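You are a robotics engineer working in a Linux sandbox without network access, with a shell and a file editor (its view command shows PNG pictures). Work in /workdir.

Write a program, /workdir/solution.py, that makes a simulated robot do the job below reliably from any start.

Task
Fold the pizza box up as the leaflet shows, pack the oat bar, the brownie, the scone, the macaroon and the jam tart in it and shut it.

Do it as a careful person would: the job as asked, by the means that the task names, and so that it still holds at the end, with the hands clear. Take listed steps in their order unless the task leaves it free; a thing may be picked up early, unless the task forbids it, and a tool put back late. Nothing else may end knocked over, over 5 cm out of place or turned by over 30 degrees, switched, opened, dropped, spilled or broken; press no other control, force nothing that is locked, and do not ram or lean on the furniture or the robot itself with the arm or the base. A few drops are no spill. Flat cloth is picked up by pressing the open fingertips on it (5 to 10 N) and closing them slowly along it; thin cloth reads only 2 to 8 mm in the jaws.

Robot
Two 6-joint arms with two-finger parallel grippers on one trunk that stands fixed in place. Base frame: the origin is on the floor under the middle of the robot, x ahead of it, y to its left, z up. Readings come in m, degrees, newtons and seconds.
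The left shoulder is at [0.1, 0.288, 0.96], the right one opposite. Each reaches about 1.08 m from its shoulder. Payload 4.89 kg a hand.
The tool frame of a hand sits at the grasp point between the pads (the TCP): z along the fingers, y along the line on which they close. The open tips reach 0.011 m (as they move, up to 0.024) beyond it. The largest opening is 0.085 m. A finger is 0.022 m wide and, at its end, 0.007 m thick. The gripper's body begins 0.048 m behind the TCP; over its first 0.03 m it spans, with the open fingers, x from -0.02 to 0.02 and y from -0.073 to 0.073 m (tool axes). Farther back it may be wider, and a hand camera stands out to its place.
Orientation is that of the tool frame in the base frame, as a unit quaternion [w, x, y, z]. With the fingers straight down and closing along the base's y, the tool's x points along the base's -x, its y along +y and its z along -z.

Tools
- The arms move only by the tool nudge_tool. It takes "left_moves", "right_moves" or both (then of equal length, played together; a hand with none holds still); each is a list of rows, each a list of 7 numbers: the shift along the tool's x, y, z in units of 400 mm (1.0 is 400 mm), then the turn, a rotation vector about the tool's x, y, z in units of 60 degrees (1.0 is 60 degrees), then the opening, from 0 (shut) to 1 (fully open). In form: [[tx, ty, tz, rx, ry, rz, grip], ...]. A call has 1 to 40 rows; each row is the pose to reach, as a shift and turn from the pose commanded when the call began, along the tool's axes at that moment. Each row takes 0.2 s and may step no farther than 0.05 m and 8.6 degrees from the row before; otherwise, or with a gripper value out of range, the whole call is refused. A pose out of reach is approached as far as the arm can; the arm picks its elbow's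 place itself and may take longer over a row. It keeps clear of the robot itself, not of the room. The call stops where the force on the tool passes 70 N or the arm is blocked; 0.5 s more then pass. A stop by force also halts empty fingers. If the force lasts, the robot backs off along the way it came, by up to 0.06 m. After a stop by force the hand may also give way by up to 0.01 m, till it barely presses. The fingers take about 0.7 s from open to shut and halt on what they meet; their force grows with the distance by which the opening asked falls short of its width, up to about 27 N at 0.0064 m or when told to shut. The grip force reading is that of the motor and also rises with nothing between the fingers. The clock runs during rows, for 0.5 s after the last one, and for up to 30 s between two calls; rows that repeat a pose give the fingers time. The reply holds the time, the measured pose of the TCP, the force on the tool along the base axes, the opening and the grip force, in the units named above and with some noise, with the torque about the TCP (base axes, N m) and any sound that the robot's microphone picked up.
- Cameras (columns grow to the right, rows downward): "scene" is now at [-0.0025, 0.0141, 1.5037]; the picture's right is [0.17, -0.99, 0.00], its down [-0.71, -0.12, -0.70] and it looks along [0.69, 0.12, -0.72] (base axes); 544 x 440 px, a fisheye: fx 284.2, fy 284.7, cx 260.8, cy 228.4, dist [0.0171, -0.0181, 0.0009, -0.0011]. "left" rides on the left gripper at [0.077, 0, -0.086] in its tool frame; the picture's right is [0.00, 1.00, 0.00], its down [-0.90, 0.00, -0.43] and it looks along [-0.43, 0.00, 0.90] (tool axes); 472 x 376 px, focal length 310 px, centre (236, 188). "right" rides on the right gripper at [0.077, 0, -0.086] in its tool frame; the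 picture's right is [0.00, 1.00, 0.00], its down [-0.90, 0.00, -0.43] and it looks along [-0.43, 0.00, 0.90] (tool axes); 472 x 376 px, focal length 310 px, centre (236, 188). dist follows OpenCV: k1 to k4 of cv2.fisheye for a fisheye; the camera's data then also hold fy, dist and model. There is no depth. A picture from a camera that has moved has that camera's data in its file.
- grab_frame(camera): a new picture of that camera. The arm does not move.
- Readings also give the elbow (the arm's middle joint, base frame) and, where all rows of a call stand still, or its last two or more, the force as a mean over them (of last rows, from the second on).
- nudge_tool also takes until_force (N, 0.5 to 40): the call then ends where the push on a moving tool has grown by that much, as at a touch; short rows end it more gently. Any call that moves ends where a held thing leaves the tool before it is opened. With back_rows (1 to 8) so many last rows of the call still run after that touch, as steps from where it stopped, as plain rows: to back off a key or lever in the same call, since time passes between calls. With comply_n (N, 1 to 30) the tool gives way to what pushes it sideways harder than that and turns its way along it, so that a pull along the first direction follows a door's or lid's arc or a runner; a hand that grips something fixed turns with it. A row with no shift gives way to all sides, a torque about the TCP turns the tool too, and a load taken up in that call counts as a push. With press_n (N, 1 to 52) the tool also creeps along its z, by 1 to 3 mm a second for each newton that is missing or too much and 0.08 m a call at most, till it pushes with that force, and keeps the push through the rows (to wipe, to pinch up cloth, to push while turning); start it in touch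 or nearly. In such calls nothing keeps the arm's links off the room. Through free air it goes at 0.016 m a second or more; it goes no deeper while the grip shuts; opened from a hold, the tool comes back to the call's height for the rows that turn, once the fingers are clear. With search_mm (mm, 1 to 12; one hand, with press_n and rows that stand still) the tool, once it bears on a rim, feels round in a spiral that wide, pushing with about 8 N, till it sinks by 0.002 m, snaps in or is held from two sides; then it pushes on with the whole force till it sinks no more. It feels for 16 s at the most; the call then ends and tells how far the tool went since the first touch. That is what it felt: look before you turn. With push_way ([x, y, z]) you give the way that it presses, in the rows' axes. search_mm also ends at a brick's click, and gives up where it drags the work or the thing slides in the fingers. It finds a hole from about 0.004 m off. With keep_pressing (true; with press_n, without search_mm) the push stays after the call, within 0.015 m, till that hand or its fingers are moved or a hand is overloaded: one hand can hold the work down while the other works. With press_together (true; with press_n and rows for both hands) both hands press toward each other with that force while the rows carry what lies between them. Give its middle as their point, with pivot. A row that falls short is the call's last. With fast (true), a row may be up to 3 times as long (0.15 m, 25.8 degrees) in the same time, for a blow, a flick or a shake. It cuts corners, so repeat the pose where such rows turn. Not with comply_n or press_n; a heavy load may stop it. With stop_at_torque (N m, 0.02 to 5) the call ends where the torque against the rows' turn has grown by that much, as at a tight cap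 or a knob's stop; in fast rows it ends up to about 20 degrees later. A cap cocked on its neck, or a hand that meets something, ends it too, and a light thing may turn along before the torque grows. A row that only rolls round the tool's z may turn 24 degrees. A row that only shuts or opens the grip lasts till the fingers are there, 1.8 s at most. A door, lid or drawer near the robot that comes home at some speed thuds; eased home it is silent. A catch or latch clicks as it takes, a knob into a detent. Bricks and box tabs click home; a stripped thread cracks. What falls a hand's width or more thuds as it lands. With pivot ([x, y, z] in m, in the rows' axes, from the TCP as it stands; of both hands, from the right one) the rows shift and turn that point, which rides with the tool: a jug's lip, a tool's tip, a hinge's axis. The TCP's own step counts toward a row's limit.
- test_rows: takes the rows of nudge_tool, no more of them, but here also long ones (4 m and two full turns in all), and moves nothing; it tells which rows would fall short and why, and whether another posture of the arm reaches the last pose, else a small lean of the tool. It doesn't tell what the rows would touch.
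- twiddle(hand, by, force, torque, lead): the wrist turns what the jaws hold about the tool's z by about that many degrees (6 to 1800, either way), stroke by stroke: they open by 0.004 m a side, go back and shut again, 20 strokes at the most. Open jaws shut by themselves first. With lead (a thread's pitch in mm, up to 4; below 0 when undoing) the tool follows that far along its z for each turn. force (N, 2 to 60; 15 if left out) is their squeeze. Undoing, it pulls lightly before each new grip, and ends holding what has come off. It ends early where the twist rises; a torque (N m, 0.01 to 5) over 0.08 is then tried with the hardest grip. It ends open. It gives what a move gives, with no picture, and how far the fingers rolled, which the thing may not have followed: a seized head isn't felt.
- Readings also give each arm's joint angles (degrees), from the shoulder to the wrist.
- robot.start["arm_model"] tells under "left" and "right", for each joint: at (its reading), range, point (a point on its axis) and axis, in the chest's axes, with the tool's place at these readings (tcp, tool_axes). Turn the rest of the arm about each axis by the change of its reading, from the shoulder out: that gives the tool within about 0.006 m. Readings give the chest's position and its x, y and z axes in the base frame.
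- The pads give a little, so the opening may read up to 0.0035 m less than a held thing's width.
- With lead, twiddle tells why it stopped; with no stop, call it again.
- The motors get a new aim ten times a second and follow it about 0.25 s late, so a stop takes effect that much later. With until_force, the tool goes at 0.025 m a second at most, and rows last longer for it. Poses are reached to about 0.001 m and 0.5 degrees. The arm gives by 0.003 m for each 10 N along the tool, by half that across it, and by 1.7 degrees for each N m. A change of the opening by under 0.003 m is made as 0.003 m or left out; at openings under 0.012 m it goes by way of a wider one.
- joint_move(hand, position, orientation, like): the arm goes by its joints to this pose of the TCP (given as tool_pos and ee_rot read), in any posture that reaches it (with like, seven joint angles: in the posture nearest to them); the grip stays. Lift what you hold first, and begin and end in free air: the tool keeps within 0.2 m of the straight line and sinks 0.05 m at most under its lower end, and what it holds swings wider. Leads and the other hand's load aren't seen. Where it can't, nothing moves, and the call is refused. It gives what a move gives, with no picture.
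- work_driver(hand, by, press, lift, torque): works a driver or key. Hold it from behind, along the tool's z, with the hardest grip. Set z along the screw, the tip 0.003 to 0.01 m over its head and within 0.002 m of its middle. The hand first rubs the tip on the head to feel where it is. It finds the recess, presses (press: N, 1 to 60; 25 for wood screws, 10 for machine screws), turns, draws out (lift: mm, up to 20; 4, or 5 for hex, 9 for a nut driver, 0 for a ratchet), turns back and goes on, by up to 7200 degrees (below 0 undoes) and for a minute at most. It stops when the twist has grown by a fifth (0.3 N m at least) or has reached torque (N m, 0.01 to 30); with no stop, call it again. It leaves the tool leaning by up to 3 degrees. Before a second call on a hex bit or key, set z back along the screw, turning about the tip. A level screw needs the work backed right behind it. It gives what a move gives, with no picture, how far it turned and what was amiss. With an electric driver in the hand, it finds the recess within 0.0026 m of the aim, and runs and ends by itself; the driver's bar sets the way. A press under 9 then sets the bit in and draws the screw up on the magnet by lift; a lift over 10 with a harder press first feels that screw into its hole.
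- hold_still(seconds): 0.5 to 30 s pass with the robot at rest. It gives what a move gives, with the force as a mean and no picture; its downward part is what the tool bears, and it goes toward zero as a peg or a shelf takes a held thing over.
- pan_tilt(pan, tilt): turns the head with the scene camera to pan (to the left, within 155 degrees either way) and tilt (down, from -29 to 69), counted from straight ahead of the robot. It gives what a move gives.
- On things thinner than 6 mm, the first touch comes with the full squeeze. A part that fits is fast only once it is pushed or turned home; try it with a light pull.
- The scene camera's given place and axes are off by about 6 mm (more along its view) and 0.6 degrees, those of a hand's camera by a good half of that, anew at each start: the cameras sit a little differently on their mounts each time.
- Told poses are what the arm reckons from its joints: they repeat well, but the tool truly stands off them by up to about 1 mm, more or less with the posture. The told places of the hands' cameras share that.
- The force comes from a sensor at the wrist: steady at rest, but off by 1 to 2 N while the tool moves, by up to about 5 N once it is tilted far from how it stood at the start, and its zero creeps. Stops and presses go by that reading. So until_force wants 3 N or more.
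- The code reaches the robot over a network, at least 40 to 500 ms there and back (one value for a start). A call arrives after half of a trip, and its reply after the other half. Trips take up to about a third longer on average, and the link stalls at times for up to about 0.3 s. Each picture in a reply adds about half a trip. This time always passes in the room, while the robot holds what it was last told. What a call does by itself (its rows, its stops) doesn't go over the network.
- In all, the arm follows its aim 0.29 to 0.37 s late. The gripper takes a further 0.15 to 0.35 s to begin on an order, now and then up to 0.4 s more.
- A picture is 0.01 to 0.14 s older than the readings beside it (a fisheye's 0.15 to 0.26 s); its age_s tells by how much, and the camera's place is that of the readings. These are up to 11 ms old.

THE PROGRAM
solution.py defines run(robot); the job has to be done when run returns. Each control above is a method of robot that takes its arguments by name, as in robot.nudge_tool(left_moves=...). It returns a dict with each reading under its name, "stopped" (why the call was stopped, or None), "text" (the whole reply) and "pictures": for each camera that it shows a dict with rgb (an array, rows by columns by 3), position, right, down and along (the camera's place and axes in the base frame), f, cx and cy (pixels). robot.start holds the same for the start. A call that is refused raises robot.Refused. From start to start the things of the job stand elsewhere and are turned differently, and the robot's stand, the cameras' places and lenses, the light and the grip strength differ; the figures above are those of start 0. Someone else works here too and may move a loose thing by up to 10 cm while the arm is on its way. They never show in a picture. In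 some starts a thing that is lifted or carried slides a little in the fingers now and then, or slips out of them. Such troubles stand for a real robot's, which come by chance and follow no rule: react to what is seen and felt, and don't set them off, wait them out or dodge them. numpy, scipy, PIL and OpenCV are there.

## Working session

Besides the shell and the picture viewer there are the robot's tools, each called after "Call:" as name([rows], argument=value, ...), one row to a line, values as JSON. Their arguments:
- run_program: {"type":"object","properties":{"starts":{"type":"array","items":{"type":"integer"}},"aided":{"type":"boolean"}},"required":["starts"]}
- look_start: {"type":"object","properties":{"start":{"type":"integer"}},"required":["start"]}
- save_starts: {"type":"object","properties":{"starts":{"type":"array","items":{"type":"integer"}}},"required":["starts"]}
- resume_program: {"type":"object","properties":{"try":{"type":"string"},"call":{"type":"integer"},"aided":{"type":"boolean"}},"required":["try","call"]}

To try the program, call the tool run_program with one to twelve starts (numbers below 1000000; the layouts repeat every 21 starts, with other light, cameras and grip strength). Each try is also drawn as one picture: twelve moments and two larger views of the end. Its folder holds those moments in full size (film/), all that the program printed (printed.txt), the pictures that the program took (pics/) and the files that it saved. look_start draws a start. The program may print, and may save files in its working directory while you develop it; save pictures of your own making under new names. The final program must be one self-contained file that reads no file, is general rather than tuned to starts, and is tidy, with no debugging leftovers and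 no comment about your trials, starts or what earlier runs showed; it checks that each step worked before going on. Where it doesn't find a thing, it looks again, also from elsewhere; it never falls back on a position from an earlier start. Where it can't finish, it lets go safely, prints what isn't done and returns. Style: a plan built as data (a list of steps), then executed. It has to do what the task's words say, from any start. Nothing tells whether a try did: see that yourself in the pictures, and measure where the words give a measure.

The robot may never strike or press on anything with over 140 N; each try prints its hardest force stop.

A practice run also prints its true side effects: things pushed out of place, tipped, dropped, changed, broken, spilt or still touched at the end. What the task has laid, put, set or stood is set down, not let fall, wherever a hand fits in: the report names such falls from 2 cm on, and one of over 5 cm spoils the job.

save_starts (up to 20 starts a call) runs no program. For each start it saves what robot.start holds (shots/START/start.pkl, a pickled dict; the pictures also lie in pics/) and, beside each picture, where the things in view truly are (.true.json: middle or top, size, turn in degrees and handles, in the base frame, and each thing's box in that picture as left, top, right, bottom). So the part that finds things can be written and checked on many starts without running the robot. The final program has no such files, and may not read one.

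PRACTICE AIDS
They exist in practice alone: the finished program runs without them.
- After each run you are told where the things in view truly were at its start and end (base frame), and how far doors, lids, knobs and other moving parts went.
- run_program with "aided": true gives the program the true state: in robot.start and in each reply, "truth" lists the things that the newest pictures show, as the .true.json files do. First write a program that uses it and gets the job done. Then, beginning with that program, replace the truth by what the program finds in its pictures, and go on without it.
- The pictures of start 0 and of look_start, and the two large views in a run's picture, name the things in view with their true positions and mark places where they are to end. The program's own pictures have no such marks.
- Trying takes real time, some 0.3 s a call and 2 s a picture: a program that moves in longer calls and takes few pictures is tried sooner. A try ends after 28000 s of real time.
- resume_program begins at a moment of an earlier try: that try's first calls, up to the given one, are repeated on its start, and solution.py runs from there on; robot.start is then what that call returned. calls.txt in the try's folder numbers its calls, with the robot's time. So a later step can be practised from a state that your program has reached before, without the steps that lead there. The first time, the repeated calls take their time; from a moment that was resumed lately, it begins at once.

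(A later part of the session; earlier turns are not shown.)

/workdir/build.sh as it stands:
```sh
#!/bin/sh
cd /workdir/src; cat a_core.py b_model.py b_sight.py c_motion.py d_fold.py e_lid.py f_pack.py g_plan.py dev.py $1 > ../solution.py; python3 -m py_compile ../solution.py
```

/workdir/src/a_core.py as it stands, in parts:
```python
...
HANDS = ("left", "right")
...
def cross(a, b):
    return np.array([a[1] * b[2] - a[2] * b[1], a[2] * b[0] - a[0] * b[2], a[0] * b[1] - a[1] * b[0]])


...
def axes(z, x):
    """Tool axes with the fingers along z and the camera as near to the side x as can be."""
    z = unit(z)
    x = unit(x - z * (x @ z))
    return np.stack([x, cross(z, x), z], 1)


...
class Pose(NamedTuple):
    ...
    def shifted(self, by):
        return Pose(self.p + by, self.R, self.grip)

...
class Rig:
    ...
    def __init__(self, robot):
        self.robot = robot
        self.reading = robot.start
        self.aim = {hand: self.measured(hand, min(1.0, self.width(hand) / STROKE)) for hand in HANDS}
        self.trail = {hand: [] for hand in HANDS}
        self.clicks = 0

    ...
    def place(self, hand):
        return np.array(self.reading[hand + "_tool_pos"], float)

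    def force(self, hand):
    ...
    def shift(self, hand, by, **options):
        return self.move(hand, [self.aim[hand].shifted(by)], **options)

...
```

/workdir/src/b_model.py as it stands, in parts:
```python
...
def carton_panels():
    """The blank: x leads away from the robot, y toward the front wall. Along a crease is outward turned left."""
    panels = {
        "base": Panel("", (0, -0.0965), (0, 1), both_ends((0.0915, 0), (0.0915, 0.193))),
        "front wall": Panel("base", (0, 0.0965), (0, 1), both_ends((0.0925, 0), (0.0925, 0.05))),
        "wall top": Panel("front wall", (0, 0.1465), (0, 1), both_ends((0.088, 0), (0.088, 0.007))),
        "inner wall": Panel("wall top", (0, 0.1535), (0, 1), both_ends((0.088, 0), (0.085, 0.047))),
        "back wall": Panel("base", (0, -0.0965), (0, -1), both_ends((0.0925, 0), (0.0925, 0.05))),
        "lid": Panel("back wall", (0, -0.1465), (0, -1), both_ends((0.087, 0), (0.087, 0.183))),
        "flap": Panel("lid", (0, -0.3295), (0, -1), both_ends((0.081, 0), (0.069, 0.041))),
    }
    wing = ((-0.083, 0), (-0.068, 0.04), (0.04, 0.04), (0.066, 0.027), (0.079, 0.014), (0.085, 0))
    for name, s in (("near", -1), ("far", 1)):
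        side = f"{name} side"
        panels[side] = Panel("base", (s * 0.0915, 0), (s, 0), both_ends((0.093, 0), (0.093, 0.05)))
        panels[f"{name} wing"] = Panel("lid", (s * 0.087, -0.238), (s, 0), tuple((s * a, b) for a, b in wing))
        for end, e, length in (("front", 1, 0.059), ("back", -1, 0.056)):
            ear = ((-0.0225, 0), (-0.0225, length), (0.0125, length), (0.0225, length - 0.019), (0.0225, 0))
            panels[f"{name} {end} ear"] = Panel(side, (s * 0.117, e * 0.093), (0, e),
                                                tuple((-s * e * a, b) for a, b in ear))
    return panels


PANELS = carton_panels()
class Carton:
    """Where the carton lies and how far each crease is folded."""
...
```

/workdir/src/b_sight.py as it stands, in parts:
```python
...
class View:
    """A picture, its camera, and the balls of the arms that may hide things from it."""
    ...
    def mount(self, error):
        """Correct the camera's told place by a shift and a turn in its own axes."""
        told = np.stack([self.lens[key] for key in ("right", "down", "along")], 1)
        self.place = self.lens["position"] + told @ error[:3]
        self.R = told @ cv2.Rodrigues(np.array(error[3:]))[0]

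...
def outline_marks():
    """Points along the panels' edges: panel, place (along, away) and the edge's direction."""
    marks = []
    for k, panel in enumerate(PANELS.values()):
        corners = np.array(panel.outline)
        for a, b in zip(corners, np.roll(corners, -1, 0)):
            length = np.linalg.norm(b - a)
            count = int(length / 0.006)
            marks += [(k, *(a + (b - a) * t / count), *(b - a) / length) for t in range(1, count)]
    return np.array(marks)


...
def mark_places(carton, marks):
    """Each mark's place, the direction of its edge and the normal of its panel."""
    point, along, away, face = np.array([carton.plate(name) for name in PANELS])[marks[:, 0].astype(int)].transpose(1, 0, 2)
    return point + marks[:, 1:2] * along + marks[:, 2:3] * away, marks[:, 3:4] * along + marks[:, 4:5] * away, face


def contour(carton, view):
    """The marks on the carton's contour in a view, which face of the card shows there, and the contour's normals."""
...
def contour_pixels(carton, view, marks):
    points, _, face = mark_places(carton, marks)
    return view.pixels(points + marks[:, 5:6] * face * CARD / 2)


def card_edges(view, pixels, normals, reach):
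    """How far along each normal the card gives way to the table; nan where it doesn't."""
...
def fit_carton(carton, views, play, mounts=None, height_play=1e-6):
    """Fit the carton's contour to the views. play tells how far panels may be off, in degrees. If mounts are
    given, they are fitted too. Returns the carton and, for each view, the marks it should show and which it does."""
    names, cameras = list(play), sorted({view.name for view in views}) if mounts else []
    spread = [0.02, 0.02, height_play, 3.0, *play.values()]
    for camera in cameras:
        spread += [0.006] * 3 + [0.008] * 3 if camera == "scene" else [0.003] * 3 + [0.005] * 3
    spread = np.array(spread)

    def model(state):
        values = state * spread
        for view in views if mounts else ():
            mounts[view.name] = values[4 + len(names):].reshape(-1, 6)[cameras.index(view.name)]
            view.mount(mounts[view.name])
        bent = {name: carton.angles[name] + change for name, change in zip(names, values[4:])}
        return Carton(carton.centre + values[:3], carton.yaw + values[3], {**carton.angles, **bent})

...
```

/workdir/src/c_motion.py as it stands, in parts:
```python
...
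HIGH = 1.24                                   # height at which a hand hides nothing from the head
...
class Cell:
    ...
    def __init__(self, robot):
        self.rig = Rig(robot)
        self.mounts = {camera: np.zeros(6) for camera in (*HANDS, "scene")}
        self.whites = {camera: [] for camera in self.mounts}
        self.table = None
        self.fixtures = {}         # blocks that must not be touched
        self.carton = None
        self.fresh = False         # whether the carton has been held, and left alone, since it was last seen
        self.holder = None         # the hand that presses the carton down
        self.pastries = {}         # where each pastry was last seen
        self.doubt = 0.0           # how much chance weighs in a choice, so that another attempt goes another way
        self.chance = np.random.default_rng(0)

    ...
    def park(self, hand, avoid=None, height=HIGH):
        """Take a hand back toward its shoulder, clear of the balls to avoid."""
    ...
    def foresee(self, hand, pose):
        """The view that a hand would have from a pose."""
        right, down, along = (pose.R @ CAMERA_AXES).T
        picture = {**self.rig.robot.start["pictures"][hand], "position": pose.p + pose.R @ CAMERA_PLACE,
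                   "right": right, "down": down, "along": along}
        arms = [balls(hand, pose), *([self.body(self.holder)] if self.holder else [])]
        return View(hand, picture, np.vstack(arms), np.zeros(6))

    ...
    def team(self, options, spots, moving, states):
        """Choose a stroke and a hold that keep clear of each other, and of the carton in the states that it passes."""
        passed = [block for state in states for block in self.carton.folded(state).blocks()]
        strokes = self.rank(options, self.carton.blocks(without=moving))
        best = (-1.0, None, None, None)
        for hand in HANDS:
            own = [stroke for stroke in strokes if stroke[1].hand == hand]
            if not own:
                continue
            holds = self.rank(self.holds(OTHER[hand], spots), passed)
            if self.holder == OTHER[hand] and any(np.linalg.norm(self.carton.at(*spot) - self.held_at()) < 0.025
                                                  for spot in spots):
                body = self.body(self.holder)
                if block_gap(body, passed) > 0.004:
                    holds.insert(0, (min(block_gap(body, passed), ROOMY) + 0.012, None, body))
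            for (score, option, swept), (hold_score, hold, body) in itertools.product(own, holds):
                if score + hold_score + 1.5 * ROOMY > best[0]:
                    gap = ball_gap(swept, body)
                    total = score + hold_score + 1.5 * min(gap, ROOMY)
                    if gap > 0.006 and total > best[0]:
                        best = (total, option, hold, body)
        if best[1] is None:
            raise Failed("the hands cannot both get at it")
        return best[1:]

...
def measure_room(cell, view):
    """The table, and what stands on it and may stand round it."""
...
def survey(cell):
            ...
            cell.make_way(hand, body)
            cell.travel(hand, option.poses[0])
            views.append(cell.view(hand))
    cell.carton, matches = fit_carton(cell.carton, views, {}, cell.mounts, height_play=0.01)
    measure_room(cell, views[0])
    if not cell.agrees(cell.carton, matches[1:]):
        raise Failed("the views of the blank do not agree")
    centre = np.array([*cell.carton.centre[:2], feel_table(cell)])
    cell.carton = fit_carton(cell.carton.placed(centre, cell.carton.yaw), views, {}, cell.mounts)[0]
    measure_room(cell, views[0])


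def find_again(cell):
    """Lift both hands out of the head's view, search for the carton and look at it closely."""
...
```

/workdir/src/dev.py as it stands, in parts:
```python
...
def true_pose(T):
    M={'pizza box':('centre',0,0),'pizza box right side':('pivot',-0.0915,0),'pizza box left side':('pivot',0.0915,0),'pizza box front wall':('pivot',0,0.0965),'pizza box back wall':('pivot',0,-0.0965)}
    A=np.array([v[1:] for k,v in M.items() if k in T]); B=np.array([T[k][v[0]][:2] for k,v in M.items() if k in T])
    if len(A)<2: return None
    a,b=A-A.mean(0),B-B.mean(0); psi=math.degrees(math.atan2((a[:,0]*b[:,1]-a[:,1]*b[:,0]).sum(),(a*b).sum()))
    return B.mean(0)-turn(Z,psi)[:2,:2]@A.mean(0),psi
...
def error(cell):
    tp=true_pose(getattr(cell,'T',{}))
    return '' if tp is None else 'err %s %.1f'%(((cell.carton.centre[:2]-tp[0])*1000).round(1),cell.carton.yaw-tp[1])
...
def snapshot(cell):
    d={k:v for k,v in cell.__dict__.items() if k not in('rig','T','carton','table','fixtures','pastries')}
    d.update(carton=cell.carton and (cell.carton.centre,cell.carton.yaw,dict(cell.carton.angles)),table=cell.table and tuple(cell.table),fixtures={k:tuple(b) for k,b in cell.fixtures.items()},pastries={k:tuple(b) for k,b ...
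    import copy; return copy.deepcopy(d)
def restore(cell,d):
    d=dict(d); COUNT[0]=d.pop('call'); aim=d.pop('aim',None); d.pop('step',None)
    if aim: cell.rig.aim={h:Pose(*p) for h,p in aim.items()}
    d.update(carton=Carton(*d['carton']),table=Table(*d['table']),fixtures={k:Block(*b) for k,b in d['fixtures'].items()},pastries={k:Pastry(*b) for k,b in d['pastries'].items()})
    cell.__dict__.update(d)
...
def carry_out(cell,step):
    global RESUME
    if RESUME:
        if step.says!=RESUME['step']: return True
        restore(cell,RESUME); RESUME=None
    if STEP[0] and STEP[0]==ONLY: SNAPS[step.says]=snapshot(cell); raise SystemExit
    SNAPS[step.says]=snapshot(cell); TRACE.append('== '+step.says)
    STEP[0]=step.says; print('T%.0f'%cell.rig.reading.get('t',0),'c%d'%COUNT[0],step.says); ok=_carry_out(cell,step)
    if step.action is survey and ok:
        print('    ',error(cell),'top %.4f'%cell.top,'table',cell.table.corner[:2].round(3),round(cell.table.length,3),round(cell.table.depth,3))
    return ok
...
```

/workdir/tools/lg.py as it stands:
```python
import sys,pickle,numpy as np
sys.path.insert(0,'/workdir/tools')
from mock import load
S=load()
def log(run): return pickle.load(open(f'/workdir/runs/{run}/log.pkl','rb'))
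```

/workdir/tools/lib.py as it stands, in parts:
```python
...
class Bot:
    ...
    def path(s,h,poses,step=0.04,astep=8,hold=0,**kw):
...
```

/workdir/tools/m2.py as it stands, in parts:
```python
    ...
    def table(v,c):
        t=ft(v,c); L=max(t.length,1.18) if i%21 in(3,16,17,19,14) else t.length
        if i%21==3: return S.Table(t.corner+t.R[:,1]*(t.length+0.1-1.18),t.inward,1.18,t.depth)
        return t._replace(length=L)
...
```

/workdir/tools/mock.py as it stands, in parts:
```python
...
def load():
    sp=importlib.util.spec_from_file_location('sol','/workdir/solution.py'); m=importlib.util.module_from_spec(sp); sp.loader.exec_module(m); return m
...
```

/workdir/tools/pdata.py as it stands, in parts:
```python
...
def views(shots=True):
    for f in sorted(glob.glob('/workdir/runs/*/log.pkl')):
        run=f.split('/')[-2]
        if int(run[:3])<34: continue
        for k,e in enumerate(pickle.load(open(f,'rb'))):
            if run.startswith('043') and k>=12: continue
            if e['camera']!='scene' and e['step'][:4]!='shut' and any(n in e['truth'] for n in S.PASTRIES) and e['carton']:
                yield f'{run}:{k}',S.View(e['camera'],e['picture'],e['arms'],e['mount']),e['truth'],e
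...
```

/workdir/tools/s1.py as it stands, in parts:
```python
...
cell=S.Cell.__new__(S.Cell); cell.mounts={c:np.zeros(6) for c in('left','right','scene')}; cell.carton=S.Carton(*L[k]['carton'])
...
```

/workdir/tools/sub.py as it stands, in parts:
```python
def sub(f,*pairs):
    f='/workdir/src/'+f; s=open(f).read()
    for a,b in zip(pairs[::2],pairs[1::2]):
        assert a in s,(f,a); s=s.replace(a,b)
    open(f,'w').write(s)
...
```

```bash
cd /workdir && cat > tools/c1.py <<'EOF'
"""c1.py RUN...: which camera model explains the survey views"""
import sys; sys.path.insert(0,'/workdir/tools')
from lg import *
from scipy.optimize import least_squares
ALL=[]
for run in sys.argv[1:]:
    L=[e for e in log(run) if e['step'].startswith('find')]
    tp=S.true_pose({a:b for e in L for a,b in e['truth'].items()}); true=S.Carton([*tp[0],0.74],tp[1])
    for cam in S.HANDS:
        V=[S.View(e['camera'],e['picture'],e['arms'],np.zeros(6)) for e in L if e['camera']==cam][:3]
        M=[]
        for v in V:
            m={cam:np.zeros(6)}; c,mm=S.fit_carton(true,[v],{},m,height_play=0.01)
            marks=S.contour(c,v); px=S.contour_pixels(c,v,marks); off=S.card_edges(v,px,marks[:,6:],3); ok=np.isfinite(off)
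            P,_,face=S.mark_places(true,marks); P=P+marks[:,5:6]*face*S.CARD/2
            M.append((v,P[ok],marks[ok,6:],(px*marks[:,6:]).sum(1)[ok]+off[ok],marks[ok]))
        def res(x,mode):
            out=[]
            for i,(v,P,n,t,_) in enumerate(M):
                v.mount(x[:6]); P=P+x[10:13]+x[13]*np.cross([0,0,1],P-true.centre); s=(P-v.place)@v.R; u=s[:,:2]/s[:,2:]
                r2=(u**2).sum(1)[:,None]
                q=u*(1+('k' in mode)*x[7]*r2)*310*(1+('f' in mode)*x[6])+[236,188]+('c' in mode)*x[8:10]*310
                out.append((q*n).sum(1)-t)
            return np.concatenate(out+[x[:6]*10,x[6:10],x[10:]*100])
        line=f'{run} {cam[0]}'
        for mode in ('','fk','k'):
            r=least_squares(res,np.zeros(14),args=(mode,),loss='soft_l1',f_scale=0.3,x_scale=0.01); f=r.fun[:-14]
            line+=f"\n   {mode:4s} med {np.median(np.abs(f)):.2f} p90 {np.percentile(np.abs(f),90):.2f} {(r.x[:8]*1000).round(1).tolist()} {(r.x[10:]*1000).round(1).tolist()}"
            if mode=='': ALL.append(np.c_[np.vstack([m[4] for m in M]),f,np.concatenate([np.linalg.norm(m[1]-m[0].place,axis=1) for m in M])])
        print(line)
A=np.vstack(ALL); names=list(S.PANELS)
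for key in sorted({(int(a[0]),round(a[3],2),round(a[4],2)) for a in A}):
    m=(A[:,0]==key[0])&(A[:,3].round(2)==key[1])&(A[:,4].round(2)==key[2])
    if m.sum()>15: print(names[key[0]],key[1:],m.sum(),'model outside by mm',np.percentile(A[m,8]*A[m,9]/310*1000,(25,50,75)).round(2))
EOF
python3 tools/c1.py 048_start5 047_start6 047_start2 047_start3 047_start4 042_start10
```

```text
048_start5 l
        med 0.28 p90 1.59 [0.7, 0.2, 6.3, 1.1, 2.8, -3.7, 0.0, -0.0] [1.1, 0.8, 1.0, 0.2]
   fk   med 0.20 p90 1.22 [0.7, 0.2, -0.5, 0.6, 2.5, -3.6, 15.4, 28.3] [1.2, -0.1, 0.7, -0.2]
   k    med 0.21 p90 1.25 [0.9, 1.0, 4.0, 3.6, 1.8, -3.4, -0.0, 26.6] [1.3, 0.0, 0.9, -0.3]
048_start5 r
        med 0.23 p90 1.68 [1.7, 4.7, -9.8, -4.8, 2.1, 10.1, -0.0, 0.0] [-0.5, 1.9, 1.6, -1.3]
   fk   med 0.20 p90 1.35 [2.1, 4.8, -15.6, -4.6, 1.5, 4.2, 13.1, 25.4] [-0.4, 1.2, 0.9, 4.1]
   k    med 0.22 p90 1.38 [1.9, 5.8, -12.6, -2.6, 1.9, 4.7, -0.0, 24.3] [-0.4, 1.3, 2.2, 3.5]
047_start6 l
        med 0.29 p90 1.34 [-0.5, -4.5, 4.1, -2.8, -8.8, 6.2, 0.0, -0.0] [2.4, -0.2, -4.0, -6.9]
   fk   med 0.20 p90 1.14 [-1.8, -1.6, 1.6, 2.4, -4.6, -0.3, -10.6, 23.3] [1.9, -0.8, -0.3, 0.6]
   k    med 0.22 p90 1.08 [-2.0, -2.6, -0.8, 0.1, -4.2, -0.9, -0.0, 23.7] [1.9, -0.9, -1.3, 1.2]
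047_start6 r
        med 0.22 p90 1.60 [-1.7, -1.4, 2.1, -1.9, 5.2, -14.2, -0.0, -0.0] [-0.6, 1.3, -1.3, 13.5]
   fk   med 0.22 p90 1.08 [-1.2, 2.6, -0.4, 6.5, 3.7, -7.2, -13.3, 38.5] [-0.6, 0.3, 2.1, 5.7]
   k    med 0.25 p90 0.94 [-0.6, 1.6, -3.7, 4.1, 1.9, -5.5, -0.0, 39.3] [-0.6, 0.2, 1.2, 4.2]
047_start2 l
        med 0.34 p90 1.58 [-0.9, 1.1, -0.0, -1.7, -4.0, 6.8, 0.0, 0.0] [0.2, 0.4, -0.5, -6.2]
   fk   med 0.26 p90 1.55 [-1.1, 2.0, -5.1, -0.3, -2.9, 0.9, 2.7, 29.8] [0.2, -0.1, 0.8, 0.1]
   k    med 0.25 p90 1.53 [-1.1, 2.2, -4.5, 0.2, -2.9, 1.0, 0.0, 29.7] [0.1, -0.1, 1.0, 0.0]
047_start2 r
        med 0.26 p90 1.78 [0.7, -4.3, -2.5, -4.2, -1.2, 1.9, 0.0, -0.0] [-0.2, 0.7, -0.6, 0.5]
   fk   med 0.23 p90 1.42 [1.2, -3.1, -7.5, -1.5, -2.6, 7.8, 3.7, 38.7] [-0.1, 0.2, -0.1, -5.5]
   k    med 0.24 p90 1.41 [1.1, -2.8, -6.7, -0.8, -2.4, 8.3, -0.0, 38.7] [-0.2, 0.2, 0.3, -6.1]
047_start3 l
        med 0.30 p90 1.09 [-1.1, -3.8, 2.0, -8.2, -2.6, -2.6, 0.0, -0.0] [0.3, 1.1, -0.1, 3.8]
   fk   med 0.20 p90 1.13 [-3.5, -2.3, -0.6, -5.1, 3.9, -7.6, 0.7, 16.1] [-0.3, 0.9, 0.5, 10.0]
   k    med 0.20 p90 1.15 [-3.6, -2.2, -0.5, -4.9, 4.0, -7.8, 0.0, 16.2] [-0.3, 0.9, 0.5, 10.3]
047_start3 r
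        med 0.32 p90 1.42 [-2.6, -1.6, -1.4, 3.0, 4.6, -6.2, -0.0, 0.0] [-0.5, 0.7, 3.6, 13.1]
   fk   med 0.19 p90 1.11 [-2.4, -2.6, -7.4, 1.2, 4.8, -8.2, 18.1, 23.5] [-0.8, -0.0, 1.5, 15.5]
   k    med 0.19 p90 1.17 [-3.0, -1.2, -3.0, 4.6, 6.5, -9.7, -0.0, 22.0] [-0.9, 0.1, 2.9, 17.1]
047_start4 l
        med 0.30 p90 1.37 [1.8, 3.8, -2.4, -4.0, -0.2, 9.2, -0.0, 0.0] [-0.8, 0.7, -0.9, -9.8]
   fk   med 0.21 p90 1.04 [0.9, 4.7, -8.1, -2.8, 2.4, 5.0, 6.2, 24.2] [-1.1, 0.1, 0.5, -5.2]
   k    med 0.22 p90 1.04 [1.0, 5.3, -6.4, -1.2, 2.1, 5.0, 0.0, 24.4] [-1.1, 0.1, 0.8, -5.1]
047_start4 r
        med 0.22 p90 1.68 [-1.1, 3.2, 5.8, -4.2, -0.3, 6.5, 0.0, 0.0] [1.7, 0.2, 0.6, -0.6]
   fk   med 0.19 p90 0.98 [-0.2, 5.7, 1.8, 0.9, -2.8, 12.5, -4.5, 34.6] [1.7, -0.7, 3.0, -7.0]
   k    med 0.19 p90 0.95 [-0.0, 5.3, 0.8, -0.0, -3.3, 13.5, 0.0, 34.8] [1.7, -0.7, 2.6, -7.9]
042_start10 l
        med 0.19 p90 1.59 [-2.5, 2.5, 3.2, -5.4, -5.3, 24.2, 0.0, 0.0] [-0.7, -0.9, -0.4, -18.5]
   fk   med 0.18 p90 0.96 [-2.1, 3.5, -2.3, -3.5, -5.4, 16.4, 7.1, 30.6] [-0.9, -1.7, 0.4, -12.0]
   k    med 0.18 p90 0.96 [-2.1, 4.0, -0.3, -2.3, -5.5, 17.0, -0.0, 30.4] [-0.9, -1.6, 0.7, -12.6]
042_start10 r
        med 0.21 p90 1.61 [-0.0, 0.1, -1.3, -2.4, 2.5, -4.0, 0.0, -0.0] [-0.7, -0.2, 1.3, 6.7]
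   fk   med 0.25 p90 0.98 [0.7, 2.5, -4.9, 1.6, 0.5, -0.3, -9.6, 34.6] [-1.2, -1.2, 5.2, 2.0]
   k    med 0.26 p90 0.93 [1.0, 1.7, -7.2, -0.3, -0.4, 0.3, 0.0, 35.6] [-1.2, -1.2, 4.4, 1.6]
inner wall (np.float64(-1.0), np.float64(0.0)) 850 model outside by mm [-2.65 -0.15  0.12]
inner wall (np.float64(-0.06), np.float64(-1.0)) 193 model outside by mm [-0.77 -0.58 -0.34]
inner wall (np.float64(-0.06), np.float64(1.0)) 123 model outside by mm [-0.4  -0.24 -0.06]
lid (np.float64(0.0), np.float64(-1.0)) 25 model outside by mm [-0.97 -0.79 -0.49]
lid (np.float64(0.0), np.float64(1.0)) 17 model outside by mm [-0.45  0.05  0.42]
near side (np.float64(-1.0), np.float64(0.0)) 771 model outside by mm [0.11 0.21 0.31]
near wing (np.float64(-1.0), np.float64(0.0)) 80 model outside by mm [-2.36 -1.8  -1.4 ]
near wing (np.float64(-0.89), np.float64(-0.45)) 48 model outside by mm [-0.59 -0.38  0.13]
near wing (np.float64(-0.71), np.float64(-0.71)) 44 model outside by mm [-0.05  0.24  0.39]
near wing (np.float64(-0.35), np.float64(0.94)) 16 model outside by mm [-0.99 -0.79 -0.42]
near front ear (np.float64(0.0), np.float64(-1.0)) 67 model outside by mm [0.06 0.15 0.29]
near front ear (np.float64(0.47), np.float64(-0.88)) 24 model outside by mm [0.08 0.21 0.33]
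near front ear (np.float64(1.0), np.float64(0.0)) 50 model outside by mm [-0.44 -0.2  -0.03]
near back ear (np.float64(-1.0), np.float64(0.0)) 113 model outside by mm [-2.4  -1.85 -1.51]
near back ear (np.float64(-0.47), np.float64(-0.88)) 51 model outside by mm [-0.91 -0.68 -0.4 ]
near back ear (np.float64(0.0), np.float64(-1.0)) 150 model outside by mm [-0.07  0.13  0.24]
far side (np.float64(-1.0), np.float64(0.0)) 1020 model outside by mm [0.15 0.26 0.45]
far wing (np.float64(0.71), np.float64(-0.71)) 64 model outside by mm [-0.03  0.19  0.41]
far wing (np.float64(0.89), np.float64(-0.45)) 94 model outside by mm [-0.5  -0.09  0.08]
far wing (np.float64(1.0), np.float64(0.0)) 236 model outside by mm [-1.54 -1.17 -0.73]
far front ear (np.float64(-1.0), np.float64(0.0)) 123 model outside by mm [-0.23 -0.09  0.03]
far front ear (np.float64(-0.47), np.float64(-0.88)) 58 model outside by mm [0.09 0.22 0.34]
far front ear (np.float64(0.0), np.float64(-1.0)) 136 model outside by mm [-0.    0.11  0.28]
far back ear (np.float64(0.0), np.float64(-1.0)) 178 model outside by mm [0.11 0.34 0.53]
far back ear (np.float64(0.47), np.float64(-0.88)) 70 model outside by mm [-0.6  -0.29 -0.07]
far back ear (np.float64(1.0), np.float64(0.0)) 132 model outside by mm [-2.46 -2.2  -1.84]
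```

```bash
cd /workdir && cat >> tools/c1.py <<'EOF'
if len(sys.argv)>4:
  for n,sg in (('inner wall',1),('near wing',-1),('far wing',1),('far back ear',1),('flap',1)):
    m=A[:,0]==names.index(n); print(n,[(round(k[0]*1000),round(k[1]*1000),round(float(np.median((A[:,8]*A[:,9]/310*1000)[m&(A[:,1]==k[0])&(A[:,2]==k[1])])),1)) for k in sorted({(a[1],a[2]) for a in A[m]})])
EOF
python3 tools/c1.py 048_start5 047_start6 047_start2 047_start3 047_start4 042_start10 | tail -5
python3 - <<'EOF'
import json,glob
T=json.load(open(glob.glob('/workdir/shots/0/pics/*scene*.true.json')[0]))
for t in (T if isinstance(T,list) else T.get('things',T)):
    if 'pizza' in t['name']: print(t['name'],t.get('size'))
EOF
```

```text
inner wall [(-88, 7, -0.4), (-87, 13, -0.5), (-87, 20, -0.6), (-86, 27, -0.6), (-86, 34, -0.6), (-85, 40, -0.7), (-79, 47, 0.2), (-73, 47, 0.1), (-67, 47, -1.1), (-61, 47, -2.8), (-55, 47, -3.0), (-49, 47, -3.0), (-42, 47, -2.9), (-36, 47, -2.9), (-30, 47, 0.1), (-24, 47, 0.1), (-18, 47, 0.1), (-12, 47, 0.1), (-6, 47, 0.1), (0, 47, 0.1), (6, 47, 0.1), (12, 47, 0.1), (18, 47, 0.1), (24, 47, 0.1), (30, 47, 0.1), (36, 47, -2.9), (42, 47, -3.4), (49, 47, -3.3), (55, 47, -3.4), (61, 47, -3.4), (67, 47, -1.2), (73, 47, -0.0), (79, 47, 0.0), (85, 40, -0.2), (86, 34, -0.4), (86, 27, -0.3), (87, 20, -0.2), (87, 13, -0.2), (88, 7, -0.2)]
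near wing [(-82, 7, -0.7), (-75, 18, 0.1), (-70, 23, 0.4), (-60, 30, 0.2), (-53, 34, -0.5), (-46, 37, -0.6), (-34, 40, -2.2), (-28, 40, -2.2), (-22, 40, -2.3), (-16, 40, -1.7), (-10, 40, -2.0), (-4, 40, -1.8), (2, 40, -1.6), (8, 40, -2.0), (14, 40, -2.0), (20, 40, -1.4), (26, 40, -1.1), (32, 40, -1.0), (38, 40, -1.2), (44, 40, -1.0), (50, 40, -1.2), (56, 40, -1.2), (62, 40, -1.3), (70, 34, -0.4), (72, 29, -0.4), (74, 23, -0.9), (77, 17, -1.0), (79, 11, -1.1), (81, 6, -1.3)]
far wing [(-81, 6, 0.2), (-79, 11, -0.1), (-77, 17, -0.4), (-74, 23, -0.5), (-72, 29, -0.6), (-70, 34, -0.3), (-62, 40, -1.1), (-56, 40, -0.8), (-50, 40, -0.7), (-44, 40, -0.8), (-38, 40, -1.0), (-32, 40, -0.9), (-26, 40, -1.0), (-20, 40, -1.1), (-14, 40, -1.4), (-8, 40, -1.3), (-2, 40, -1.3), (4, 40, -1.1), (10, 40, -1.1), (16, 40, -1.3), (22, 40, -1.5), (28, 40, -1.4), (34, 40, -1.4), (46, 37, -0.4), (53, 34, -0.3), (60, 30, 0.2), (70, 23, 0.3), (75, 18, 0.1), (82, 7, -0.5)]
far back ear [(-15, 56, -2.2), (-8, 56, -2.2), (-1, 56, -2.2), (6, 56, -2.2), (16, 50, -0.4), (19, 43, -0.2), (22, 6, 0.4), (22, 12, 0.3), (22, 19, 0.3), (22, 25, 0.3), (22, 31, 0.3)]
flap [(-79, 6, -0.9), (-3, 41, 0.3), (9, 41, 0.1), (15, 41, 0.3), (21, 41, 0.2), (27, 41, 0.2), (33, 41, 0.3), (39, 41, 0.2), (45, 41, 0.4), (51, 41, 0.5), (57, 41, 0.4), (63, 41, -0.3), (71, 35, 0.1), (72, 29, 0.1), (74, 23, 0.2), (76, 18, -0.6), (78, 12, -0.6), (79, 6, -0.5)]
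pizza box [0.183, 0.193, 0.003]
pizza box inside [0.156, 0.156]
pizza box right side None
pizza box right back ear None
pizza box right front ear None
pizza box back wall None
pizza box right lid wing None
pizza box front wall None
pizza box wall top None
pizza box lid None
pizza box inner wall None
```

```bash
cd /workdir && cat > /tmp/e.py <<'EOF'
import sys; sys.path.insert(0,'/workdir/tools')
from sub import *
sub('b_model.py','wing = ((-0.083, 0), (-0.068, 0.04), (0.04, 0.04), (0.066, 0.027)','wing = ((-0.084, 0), (-0.0685, 0.0413), (0.038, 0.0413), (0.066, 0.027)',
 '("back", -1, 0.056)','("back", -1, 0.058)')
sub('b_sight.py','''        """Correct the camera's told place by a shift and a turn in its own axes."""''','''        """Correct the camera's told place by a shift and a turn in its own axes, and by its arm's level offset."""''',
 '''self.lens["position"] + told @ error[:3]
        self.R = told @ cv2.Rodrigues(np.array(error[3:]))[0]''','''self.lens["position"] + told @ error[:3] + (*error[6:], 0)
        self.R = told @ cv2.Rodrigues(np.array(error[3:6]))[0]''',
 '''    """Points along the panels' edges: panel, place (along, away) and the edge's direction."""''','''    """Points along the panels' edges, except at the tabs: panel, place (along, away) and the edge's direction."""''',
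 '''    return np.array(marks)
''','''    return np.array([mark for mark in marks if mark[0] != list(PANELS).index("inner wall") or not 0.032 < abs(mark[1]) < 0.07])
''',
 '''        spread += [0.006] * 3 + [0.008] * 3 if camera == "scene" else [0.003] * 3 + [0.005] * 3
''','''        spread += [0.006] * 3 + [0.008] * 3 + [1e-6] * 2 if camera == "scene" else [0.003] * 3 + [0.005] * 3 + [0.0012] * 2
''','reshape(-1, 6)[cameras','reshape(-1, 8)[cameras')
sub('c_motion.py','np.zeros(6) for camera','np.zeros(8) for camera','np.vstack(arms), np.zeros(6))','np.vstack(arms), np.zeros(8))',
 '''    for hand in HANDS:
        cell.rig.shift(hand, (HIGH - cell.rig.aim[hand].p[2]) * Z)
    found = []''','''    for hand in HANDS:
        if cell.fixtures:
            cell.park(hand)
        else:
            cell.rig.shift(hand, (HIGH - cell.rig.aim[hand].p[2]) * Z)
    found = []''',
 '''views, {}, cell.mounts)[0]
    measure_room(cell, views[0])
''','''views, {}, cell.mounts)[0]
    measure_room(cell, views[0])
    for hand in HANDS:
        cell.rig.correct(hand, np.array([*cell.mounts[hand][6:], 0]))
''')
sub('a_core.py','''        self.reading = robot.start
''','''        self.reading = robot.start
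        self.offset = {hand: np.zeros(3) for hand in HANDS}
''','''self.reading[hand + "_tool_pos"], float)
''','''self.reading[hand + "_tool_pos"], float) + self.offset[hand]

    def correct(self, hand, offset):
        """Note by how much a tool stands off the place that its arm tells."""
        self.aim[hand] = self.aim[hand].shifted(offset - self.offset[hand])
        self.offset[hand] = offset
''')
sub('dev.py',"aim={h:tuple(p) for h,p in cell.rig.aim.items()},call","aim={h:tuple(p) for h,p in cell.rig.aim.items()},offset=cell.rig.offset,call",
 "    if aim: cell.rig.aim=","    cell.rig.offset=d.pop('offset',cell.rig.offset); d['mounts']={k:np.r_[v,0,0][:8] for k,v in d['mounts'].items()}\n    if aim: cell.rig.aim=",
 "round(cell.table.depth,3))","round(cell.table.depth,3),{h[0]:(o[:2]*1000).round(1).tolist() for h,o in cell.rig.offset.items()})")
EOF
python3 /tmp/e.py && ./build.sh exp.py && cat tools/lg.py && sed -i 's/np.zeros(6)/np.zeros(8)/g' tools/*.py && cat >> tools/lg.py <<'EOF'
_init=S.View.__init__
S.View.__init__=lambda s,n,p,a,m:_init(s,n,p,a,np.r_[m,0,0][:8])
EOF
for r in 048_start5 047_start6 047_start4 042_start10; do python3 tools/s1.py $r | head -8 | cut -c1-330; done
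```

```text
import sys,pickle,numpy as np
sys.path.insert(0,'/workdir/tools')
from mock import load
S=load()
def log(run): return pickle.load(open(f'/workdir/runs/{run}/log.pkl','rb'))
[0.78578706 0.03646886 0.74042267] 5.146139074930983 Table(corner=array([ 0.62744997, -0.54069442,  0.74042267]), inward=array([ 0.99999485,  0.00321016, -0.        ]), length=np.float64(1.184), depth=np.float64(0.4741971664559278)) [0.40919717 0.5725     0.16      ] [0.065  0.2425 0.16  ]
0 29 30 95 95 True
1 32 32 105 105 True
2 35 35 90 90 True
3 29 29 86 86 True
4 34 34 87 87 True
5 23 23 79 79 True
{'left': array([ 0.5,  0.1,  6.8,  1.2,  3.2, -5.1, -0.6,  0.5]), 'right': array([ 1.4,  4.1, -8.6, -5.4,  3.3,  6.4,  0.9, -0.5]), 'scene': array([ 1. ,  6. , -0.8, -2.9,  2. ,  1.4, -0. , -0. ])}
[0.77479797 0.05576839 0.74000762] -2.406596999203746 Table(corner=array([ 0.5801397 , -0.49004545,  0.74000762]), inward=array([ 0.99999682,  0.00252193, -0.        ]), length=np.float64(1.176), depth=np.float64(0.46864042792016486)) [0.4050869 0.5775    0.16     ] [0.06355353 0.2425     0.16      ]
0 28 32 62 62 True
1 33 33 73 73 True
2 29 29 69 69 True
3 28 28 62 62 True
4 28 28 65 65 True
5 26 26 69 69 True
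{'left': array([-2.1, -2.7,  0. , -1.1, -3.8, -1.5, -0.9,  0.6]), 'right': array([-0.3, -0.2,  1. ,  0.1,  0.8, -2.9,  1.3, -0.7]), 'scene': array([-1.5,  8.2, -4. , -1.4, -1.9,  6.6, -0. ,  0. ])}
[0.79268292 0.00482507 0.74068798] -6.6572037258699375 Table(corner=array([ 0.62609326, -0.59324821,  0.74068798]), inward=array([ 0.99999923,  0.00123769, -0.        ]), length=np.float64(1.1840000000000002), depth=np.float64(0.4668209297507247)) [0.40182093 0.5675     0.16      ] [0.065  0.2375 0.16  ]
0 28 28 86 87 True
1 31 31 110 110 True
2 22 22 102 102 True
3 28 28 86 87 True
4 31 31 94 94 True
5 24 24 101 101 True
{'left': array([ 0.5,  4.5, -4. , -3.3,  4. , -2.2,  1.6, -0.2]), 'right': array([-1.1,  3.4,  5.8, -3.7, -0.2,  3.4, -1.3,  0.2]), 'scene': array([ 0.3,  7.4, -0.3, -4.7,  0.4,  3.3, -0. , -0. ])}
[0.76255302 0.00223713 0.74069599] 0.4399635465887247 Table(corner=array([ 0.57656196, -0.54118298,  0.74069599]), inward=array([ 0.999999  ,  0.00141104, -0.        ]), length=np.float64(1.184), depth=np.float64(0.4673686423885578)) [0.40236864 0.5275     0.16      ] [0.065  0.2425 0.16  ]
0 26 26 80 81 True
1 29 29 101 101 True
2 26 26 97 97 True
3 30 33 93 94 True
4 25 25 99 100 True
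5 26 26 83 83 True
{'left': array([-3.3,  3.9,  2.3, -2.8, -1.4,  3.3,  0.1,  0.4]), 'right': array([ 0.5,  0.2, -0.6, -1.7,  1.1, -0.2, -0.2, -0.3]), 'scene': array([ 3.8,  1.1,  2.8,  8.9,  4.7, -0.7,  0. , -0. ])}
```

Call:
run_program(starts=[5], aided=true)

```text
start 5: the program ran to its end; ended at 590 s after 304 calls; force stops 0; side effects: bake brownie broken; picture: runs/049_start5/film.png
truly, at the start (base frame, m): pizza box middle [0.785, 0.035, 0.741], turned -175.0 degrees; oat bar middle [0.769, 0.463, 0.76], turned 128.0 degrees; pizza box inside top [0.786, 0.033, 0.743], turned -175.0 degrees; brownie middle [0.836, 0.389, 0.762], turned 48.0 degrees; scone middle [0.805, 0.547, 0.763], turned 62.0 degrees; macaroon middle [0.866, 0.484, 0.763], turned -48.0 degrees; jam tart middle [0.924, 0.417, 0.76], turned -48.0 degrees; pizza box right back ear middle [0.68, -0.096, 0.741], turned to 0.0 degrees (shut 90.0, open 0.0); pizza box right side middle [0.669, 0.025, 0.741], turned to 0.0 degrees (shut 90.0, open 0.0); pizza box right lid wing middle [0.701, -0.215, 0.741], turned to 0.0 degrees (shut 90.0, open 0.0); pizza box back wall middle [0.796, -0.086, 0.741], turned to -0.0 degrees (shut 90.0, open 0.0); pizza box right front ear middle [0.658, 0.147, 0.741], turned to -0.0 degrees (shut 90.0, open 0.0); pizza box lid middle [0.807, -0.202, 0.741], turned to 0.0 degrees (shut 90.0, open 0.0); pizza box front wall middle [0.775, 0.156, 0.741], turned to -0.0 degrees (shut 90.0, open 0.0); pizza box left back ear middle [0.912, -0.075, 0.741], turned to 0.0 degrees (shut 90.0, open 0.0); pizza box wall top middle [0.772, 0.185, 0.741], turned to -0.0 degrees (shut 90.0, open 0.0)
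truly, at the end (base frame, m): pizza box middle [0.785, 0.035, 0.741], turned -175.0 degrees; oat bar middle [0.769, 0.463, 0.76], turned 128.0 degrees; pizza box inside top [0.786, 0.033, 0.743], turned -175.0 degrees; brownie middle [0.836, 0.385, 0.76], turned 45.0 degrees; scone middle [0.809, 0.549, 0.763], turned 60.0 degrees; macaroon middle [0.866, 0.484, 0.763], turned -48.0 degrees; jam tart middle [0.924, 0.417, 0.76], turned -49.0 degrees; serving board middle [0.834, 0.454, 0.745], turned 42.0 degrees; pizza box inner wall middle [0.77, 0.212, 0.741], turned to -0.0 degrees (shut 90.0, open 0.0); pizza box left front ear middle [0.891, 0.167, 0.742], turned to 0.0 degrees (shut 90.0, open 0.0); pizza box wall top middle [0.772, 0.185, 0.741], turned to -0.0 degrees (shut 90.0, open 0.0); pizza box front wall middle [0.775, 0.156, 0.741], turned to -0.0 degrees (shut 90.0, open 0.0); leaflet middle [1.034, 0.03, 0.888], turned -90.0 degrees; pizza box right front ear middle [0.658, 0.147, 0.742], turned to 0.0 degrees (shut 90.0, open 0.0); pizza box left side middle [0.902, 0.045, 0.741], turned to 0.0 degrees (shut 90.0, open 0.0); pizza box right lid wing middle [0.701, -0.215, 0.742], turned to 0.0 degrees (shut 90.0, open 0.0)
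truly, parts that move: pizza box right back ear turns from 90 (shut) to 0 (open) degrees: 0 at the start, 0 to 0 on the way, 0 at the end; pizza box right side turns from 90 (shut) to 0 (open) degrees: 0 at the start, 0 to 0 on the way, 0 at the end; pizza box right lid wing turns from 90 (shut) to 0 (open) degrees: 0 at the start, 0 to 0 on the way, 0 at the end; pizza box back wall turns from 90 (shut) to 0 (open) degrees: -0 at the start, -0 to -0 on the way, 0 at the end; pizza box right front ear turns from 90 (shut) to 0 (open) degrees: -0 at the start, -0 to -0 on the way, 0 at the end; pizza box lid turns from 90 (shut) to 0 (open) degrees: 0 at the start, 0 to 0 on the way, 0 at the end; pizza box front wall turns from 90 (shut) to 0 (open) degrees: -0 at the start, -0 to -0 on the way, -0 at the end; pizza box left back ear turns from 90 (shut) to 0 (open) degrees: 0 at the start, 0 to 0 on the way, 0 at the end
T0 c0 find the blank
     err [0.2 1.5] 0.1 top 0.7399 table [ 0.628 -0.541] 1.184 0.474 {'l': [-0.5, 0.6], 'r': [0.7, -0.6]}
T76 c32 pack the brownie
brownie 4.5 [(41.0, 2.4, 2.5, 2.7), (40.7, 2.1, 1.7, 2.1)] LEFT []
brownie 6.2 [(39.9, 3.6, 3.2, 2.8), (39.9, 3.0, 2.9, 3.2)] LEFT []
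brownie 6.2 [(42.9, 2.2, 3.2, 2.5), (40.3, 0.1, 0.0, 0.0)] LEFT ['griptest']
brownie 7.7 [(38.4, 1.3, 1.8, 1.7), (38.4, 1.2, 1.4, 1.5)] LEFT ['grip<gri', 'grip<gri']
T289 c134 pack the scone
scone 4.5 [(45.2, 1.8, 2.5, 1.4), (45.2, 1.1, 1.5, 1.6)] LEFT []
scone 6.2 [(44.5, 1.1, 1.9, 1.2), (44.5, 1.0, 0.9, 1.4)] LEFT ['grip<gri', 'grip<gri']
scone 6.2 [(43.3, 1.6, 1.7, 1.3), (43.3, 1.6, 1.6, 1.9)] LEFT []
scone 7.7 [(42.6, 2.1, 1.8, 2.1), (42.6, 1.8, 2.2, 1.7)] LEFT []
T441 c219 pack the jam tart
jam tart 4.5 [(45.2, 1.0, 1.7, 1.3), (45.2, 0.7, 0.9, 1.4)] LEFT ['grip<gri']
jam tart 6.2 [(43.3, 1.1, 1.0, 0.9), (43.3, 1.2, 1.5, 0.8)] LEFT ['grip<gri']
jam tart 6.2 [(43.3, 1.8, 2.1, 1.4), (42.9, 0.9, 1.3, 1.2)] LEFT []
jam tart 7.7 [(42.2, 2.3, 2.5, 1.9), (41.4, 2.0, 2.0, 2.4)] LEFT []
The box is folded, packed and shut.
```

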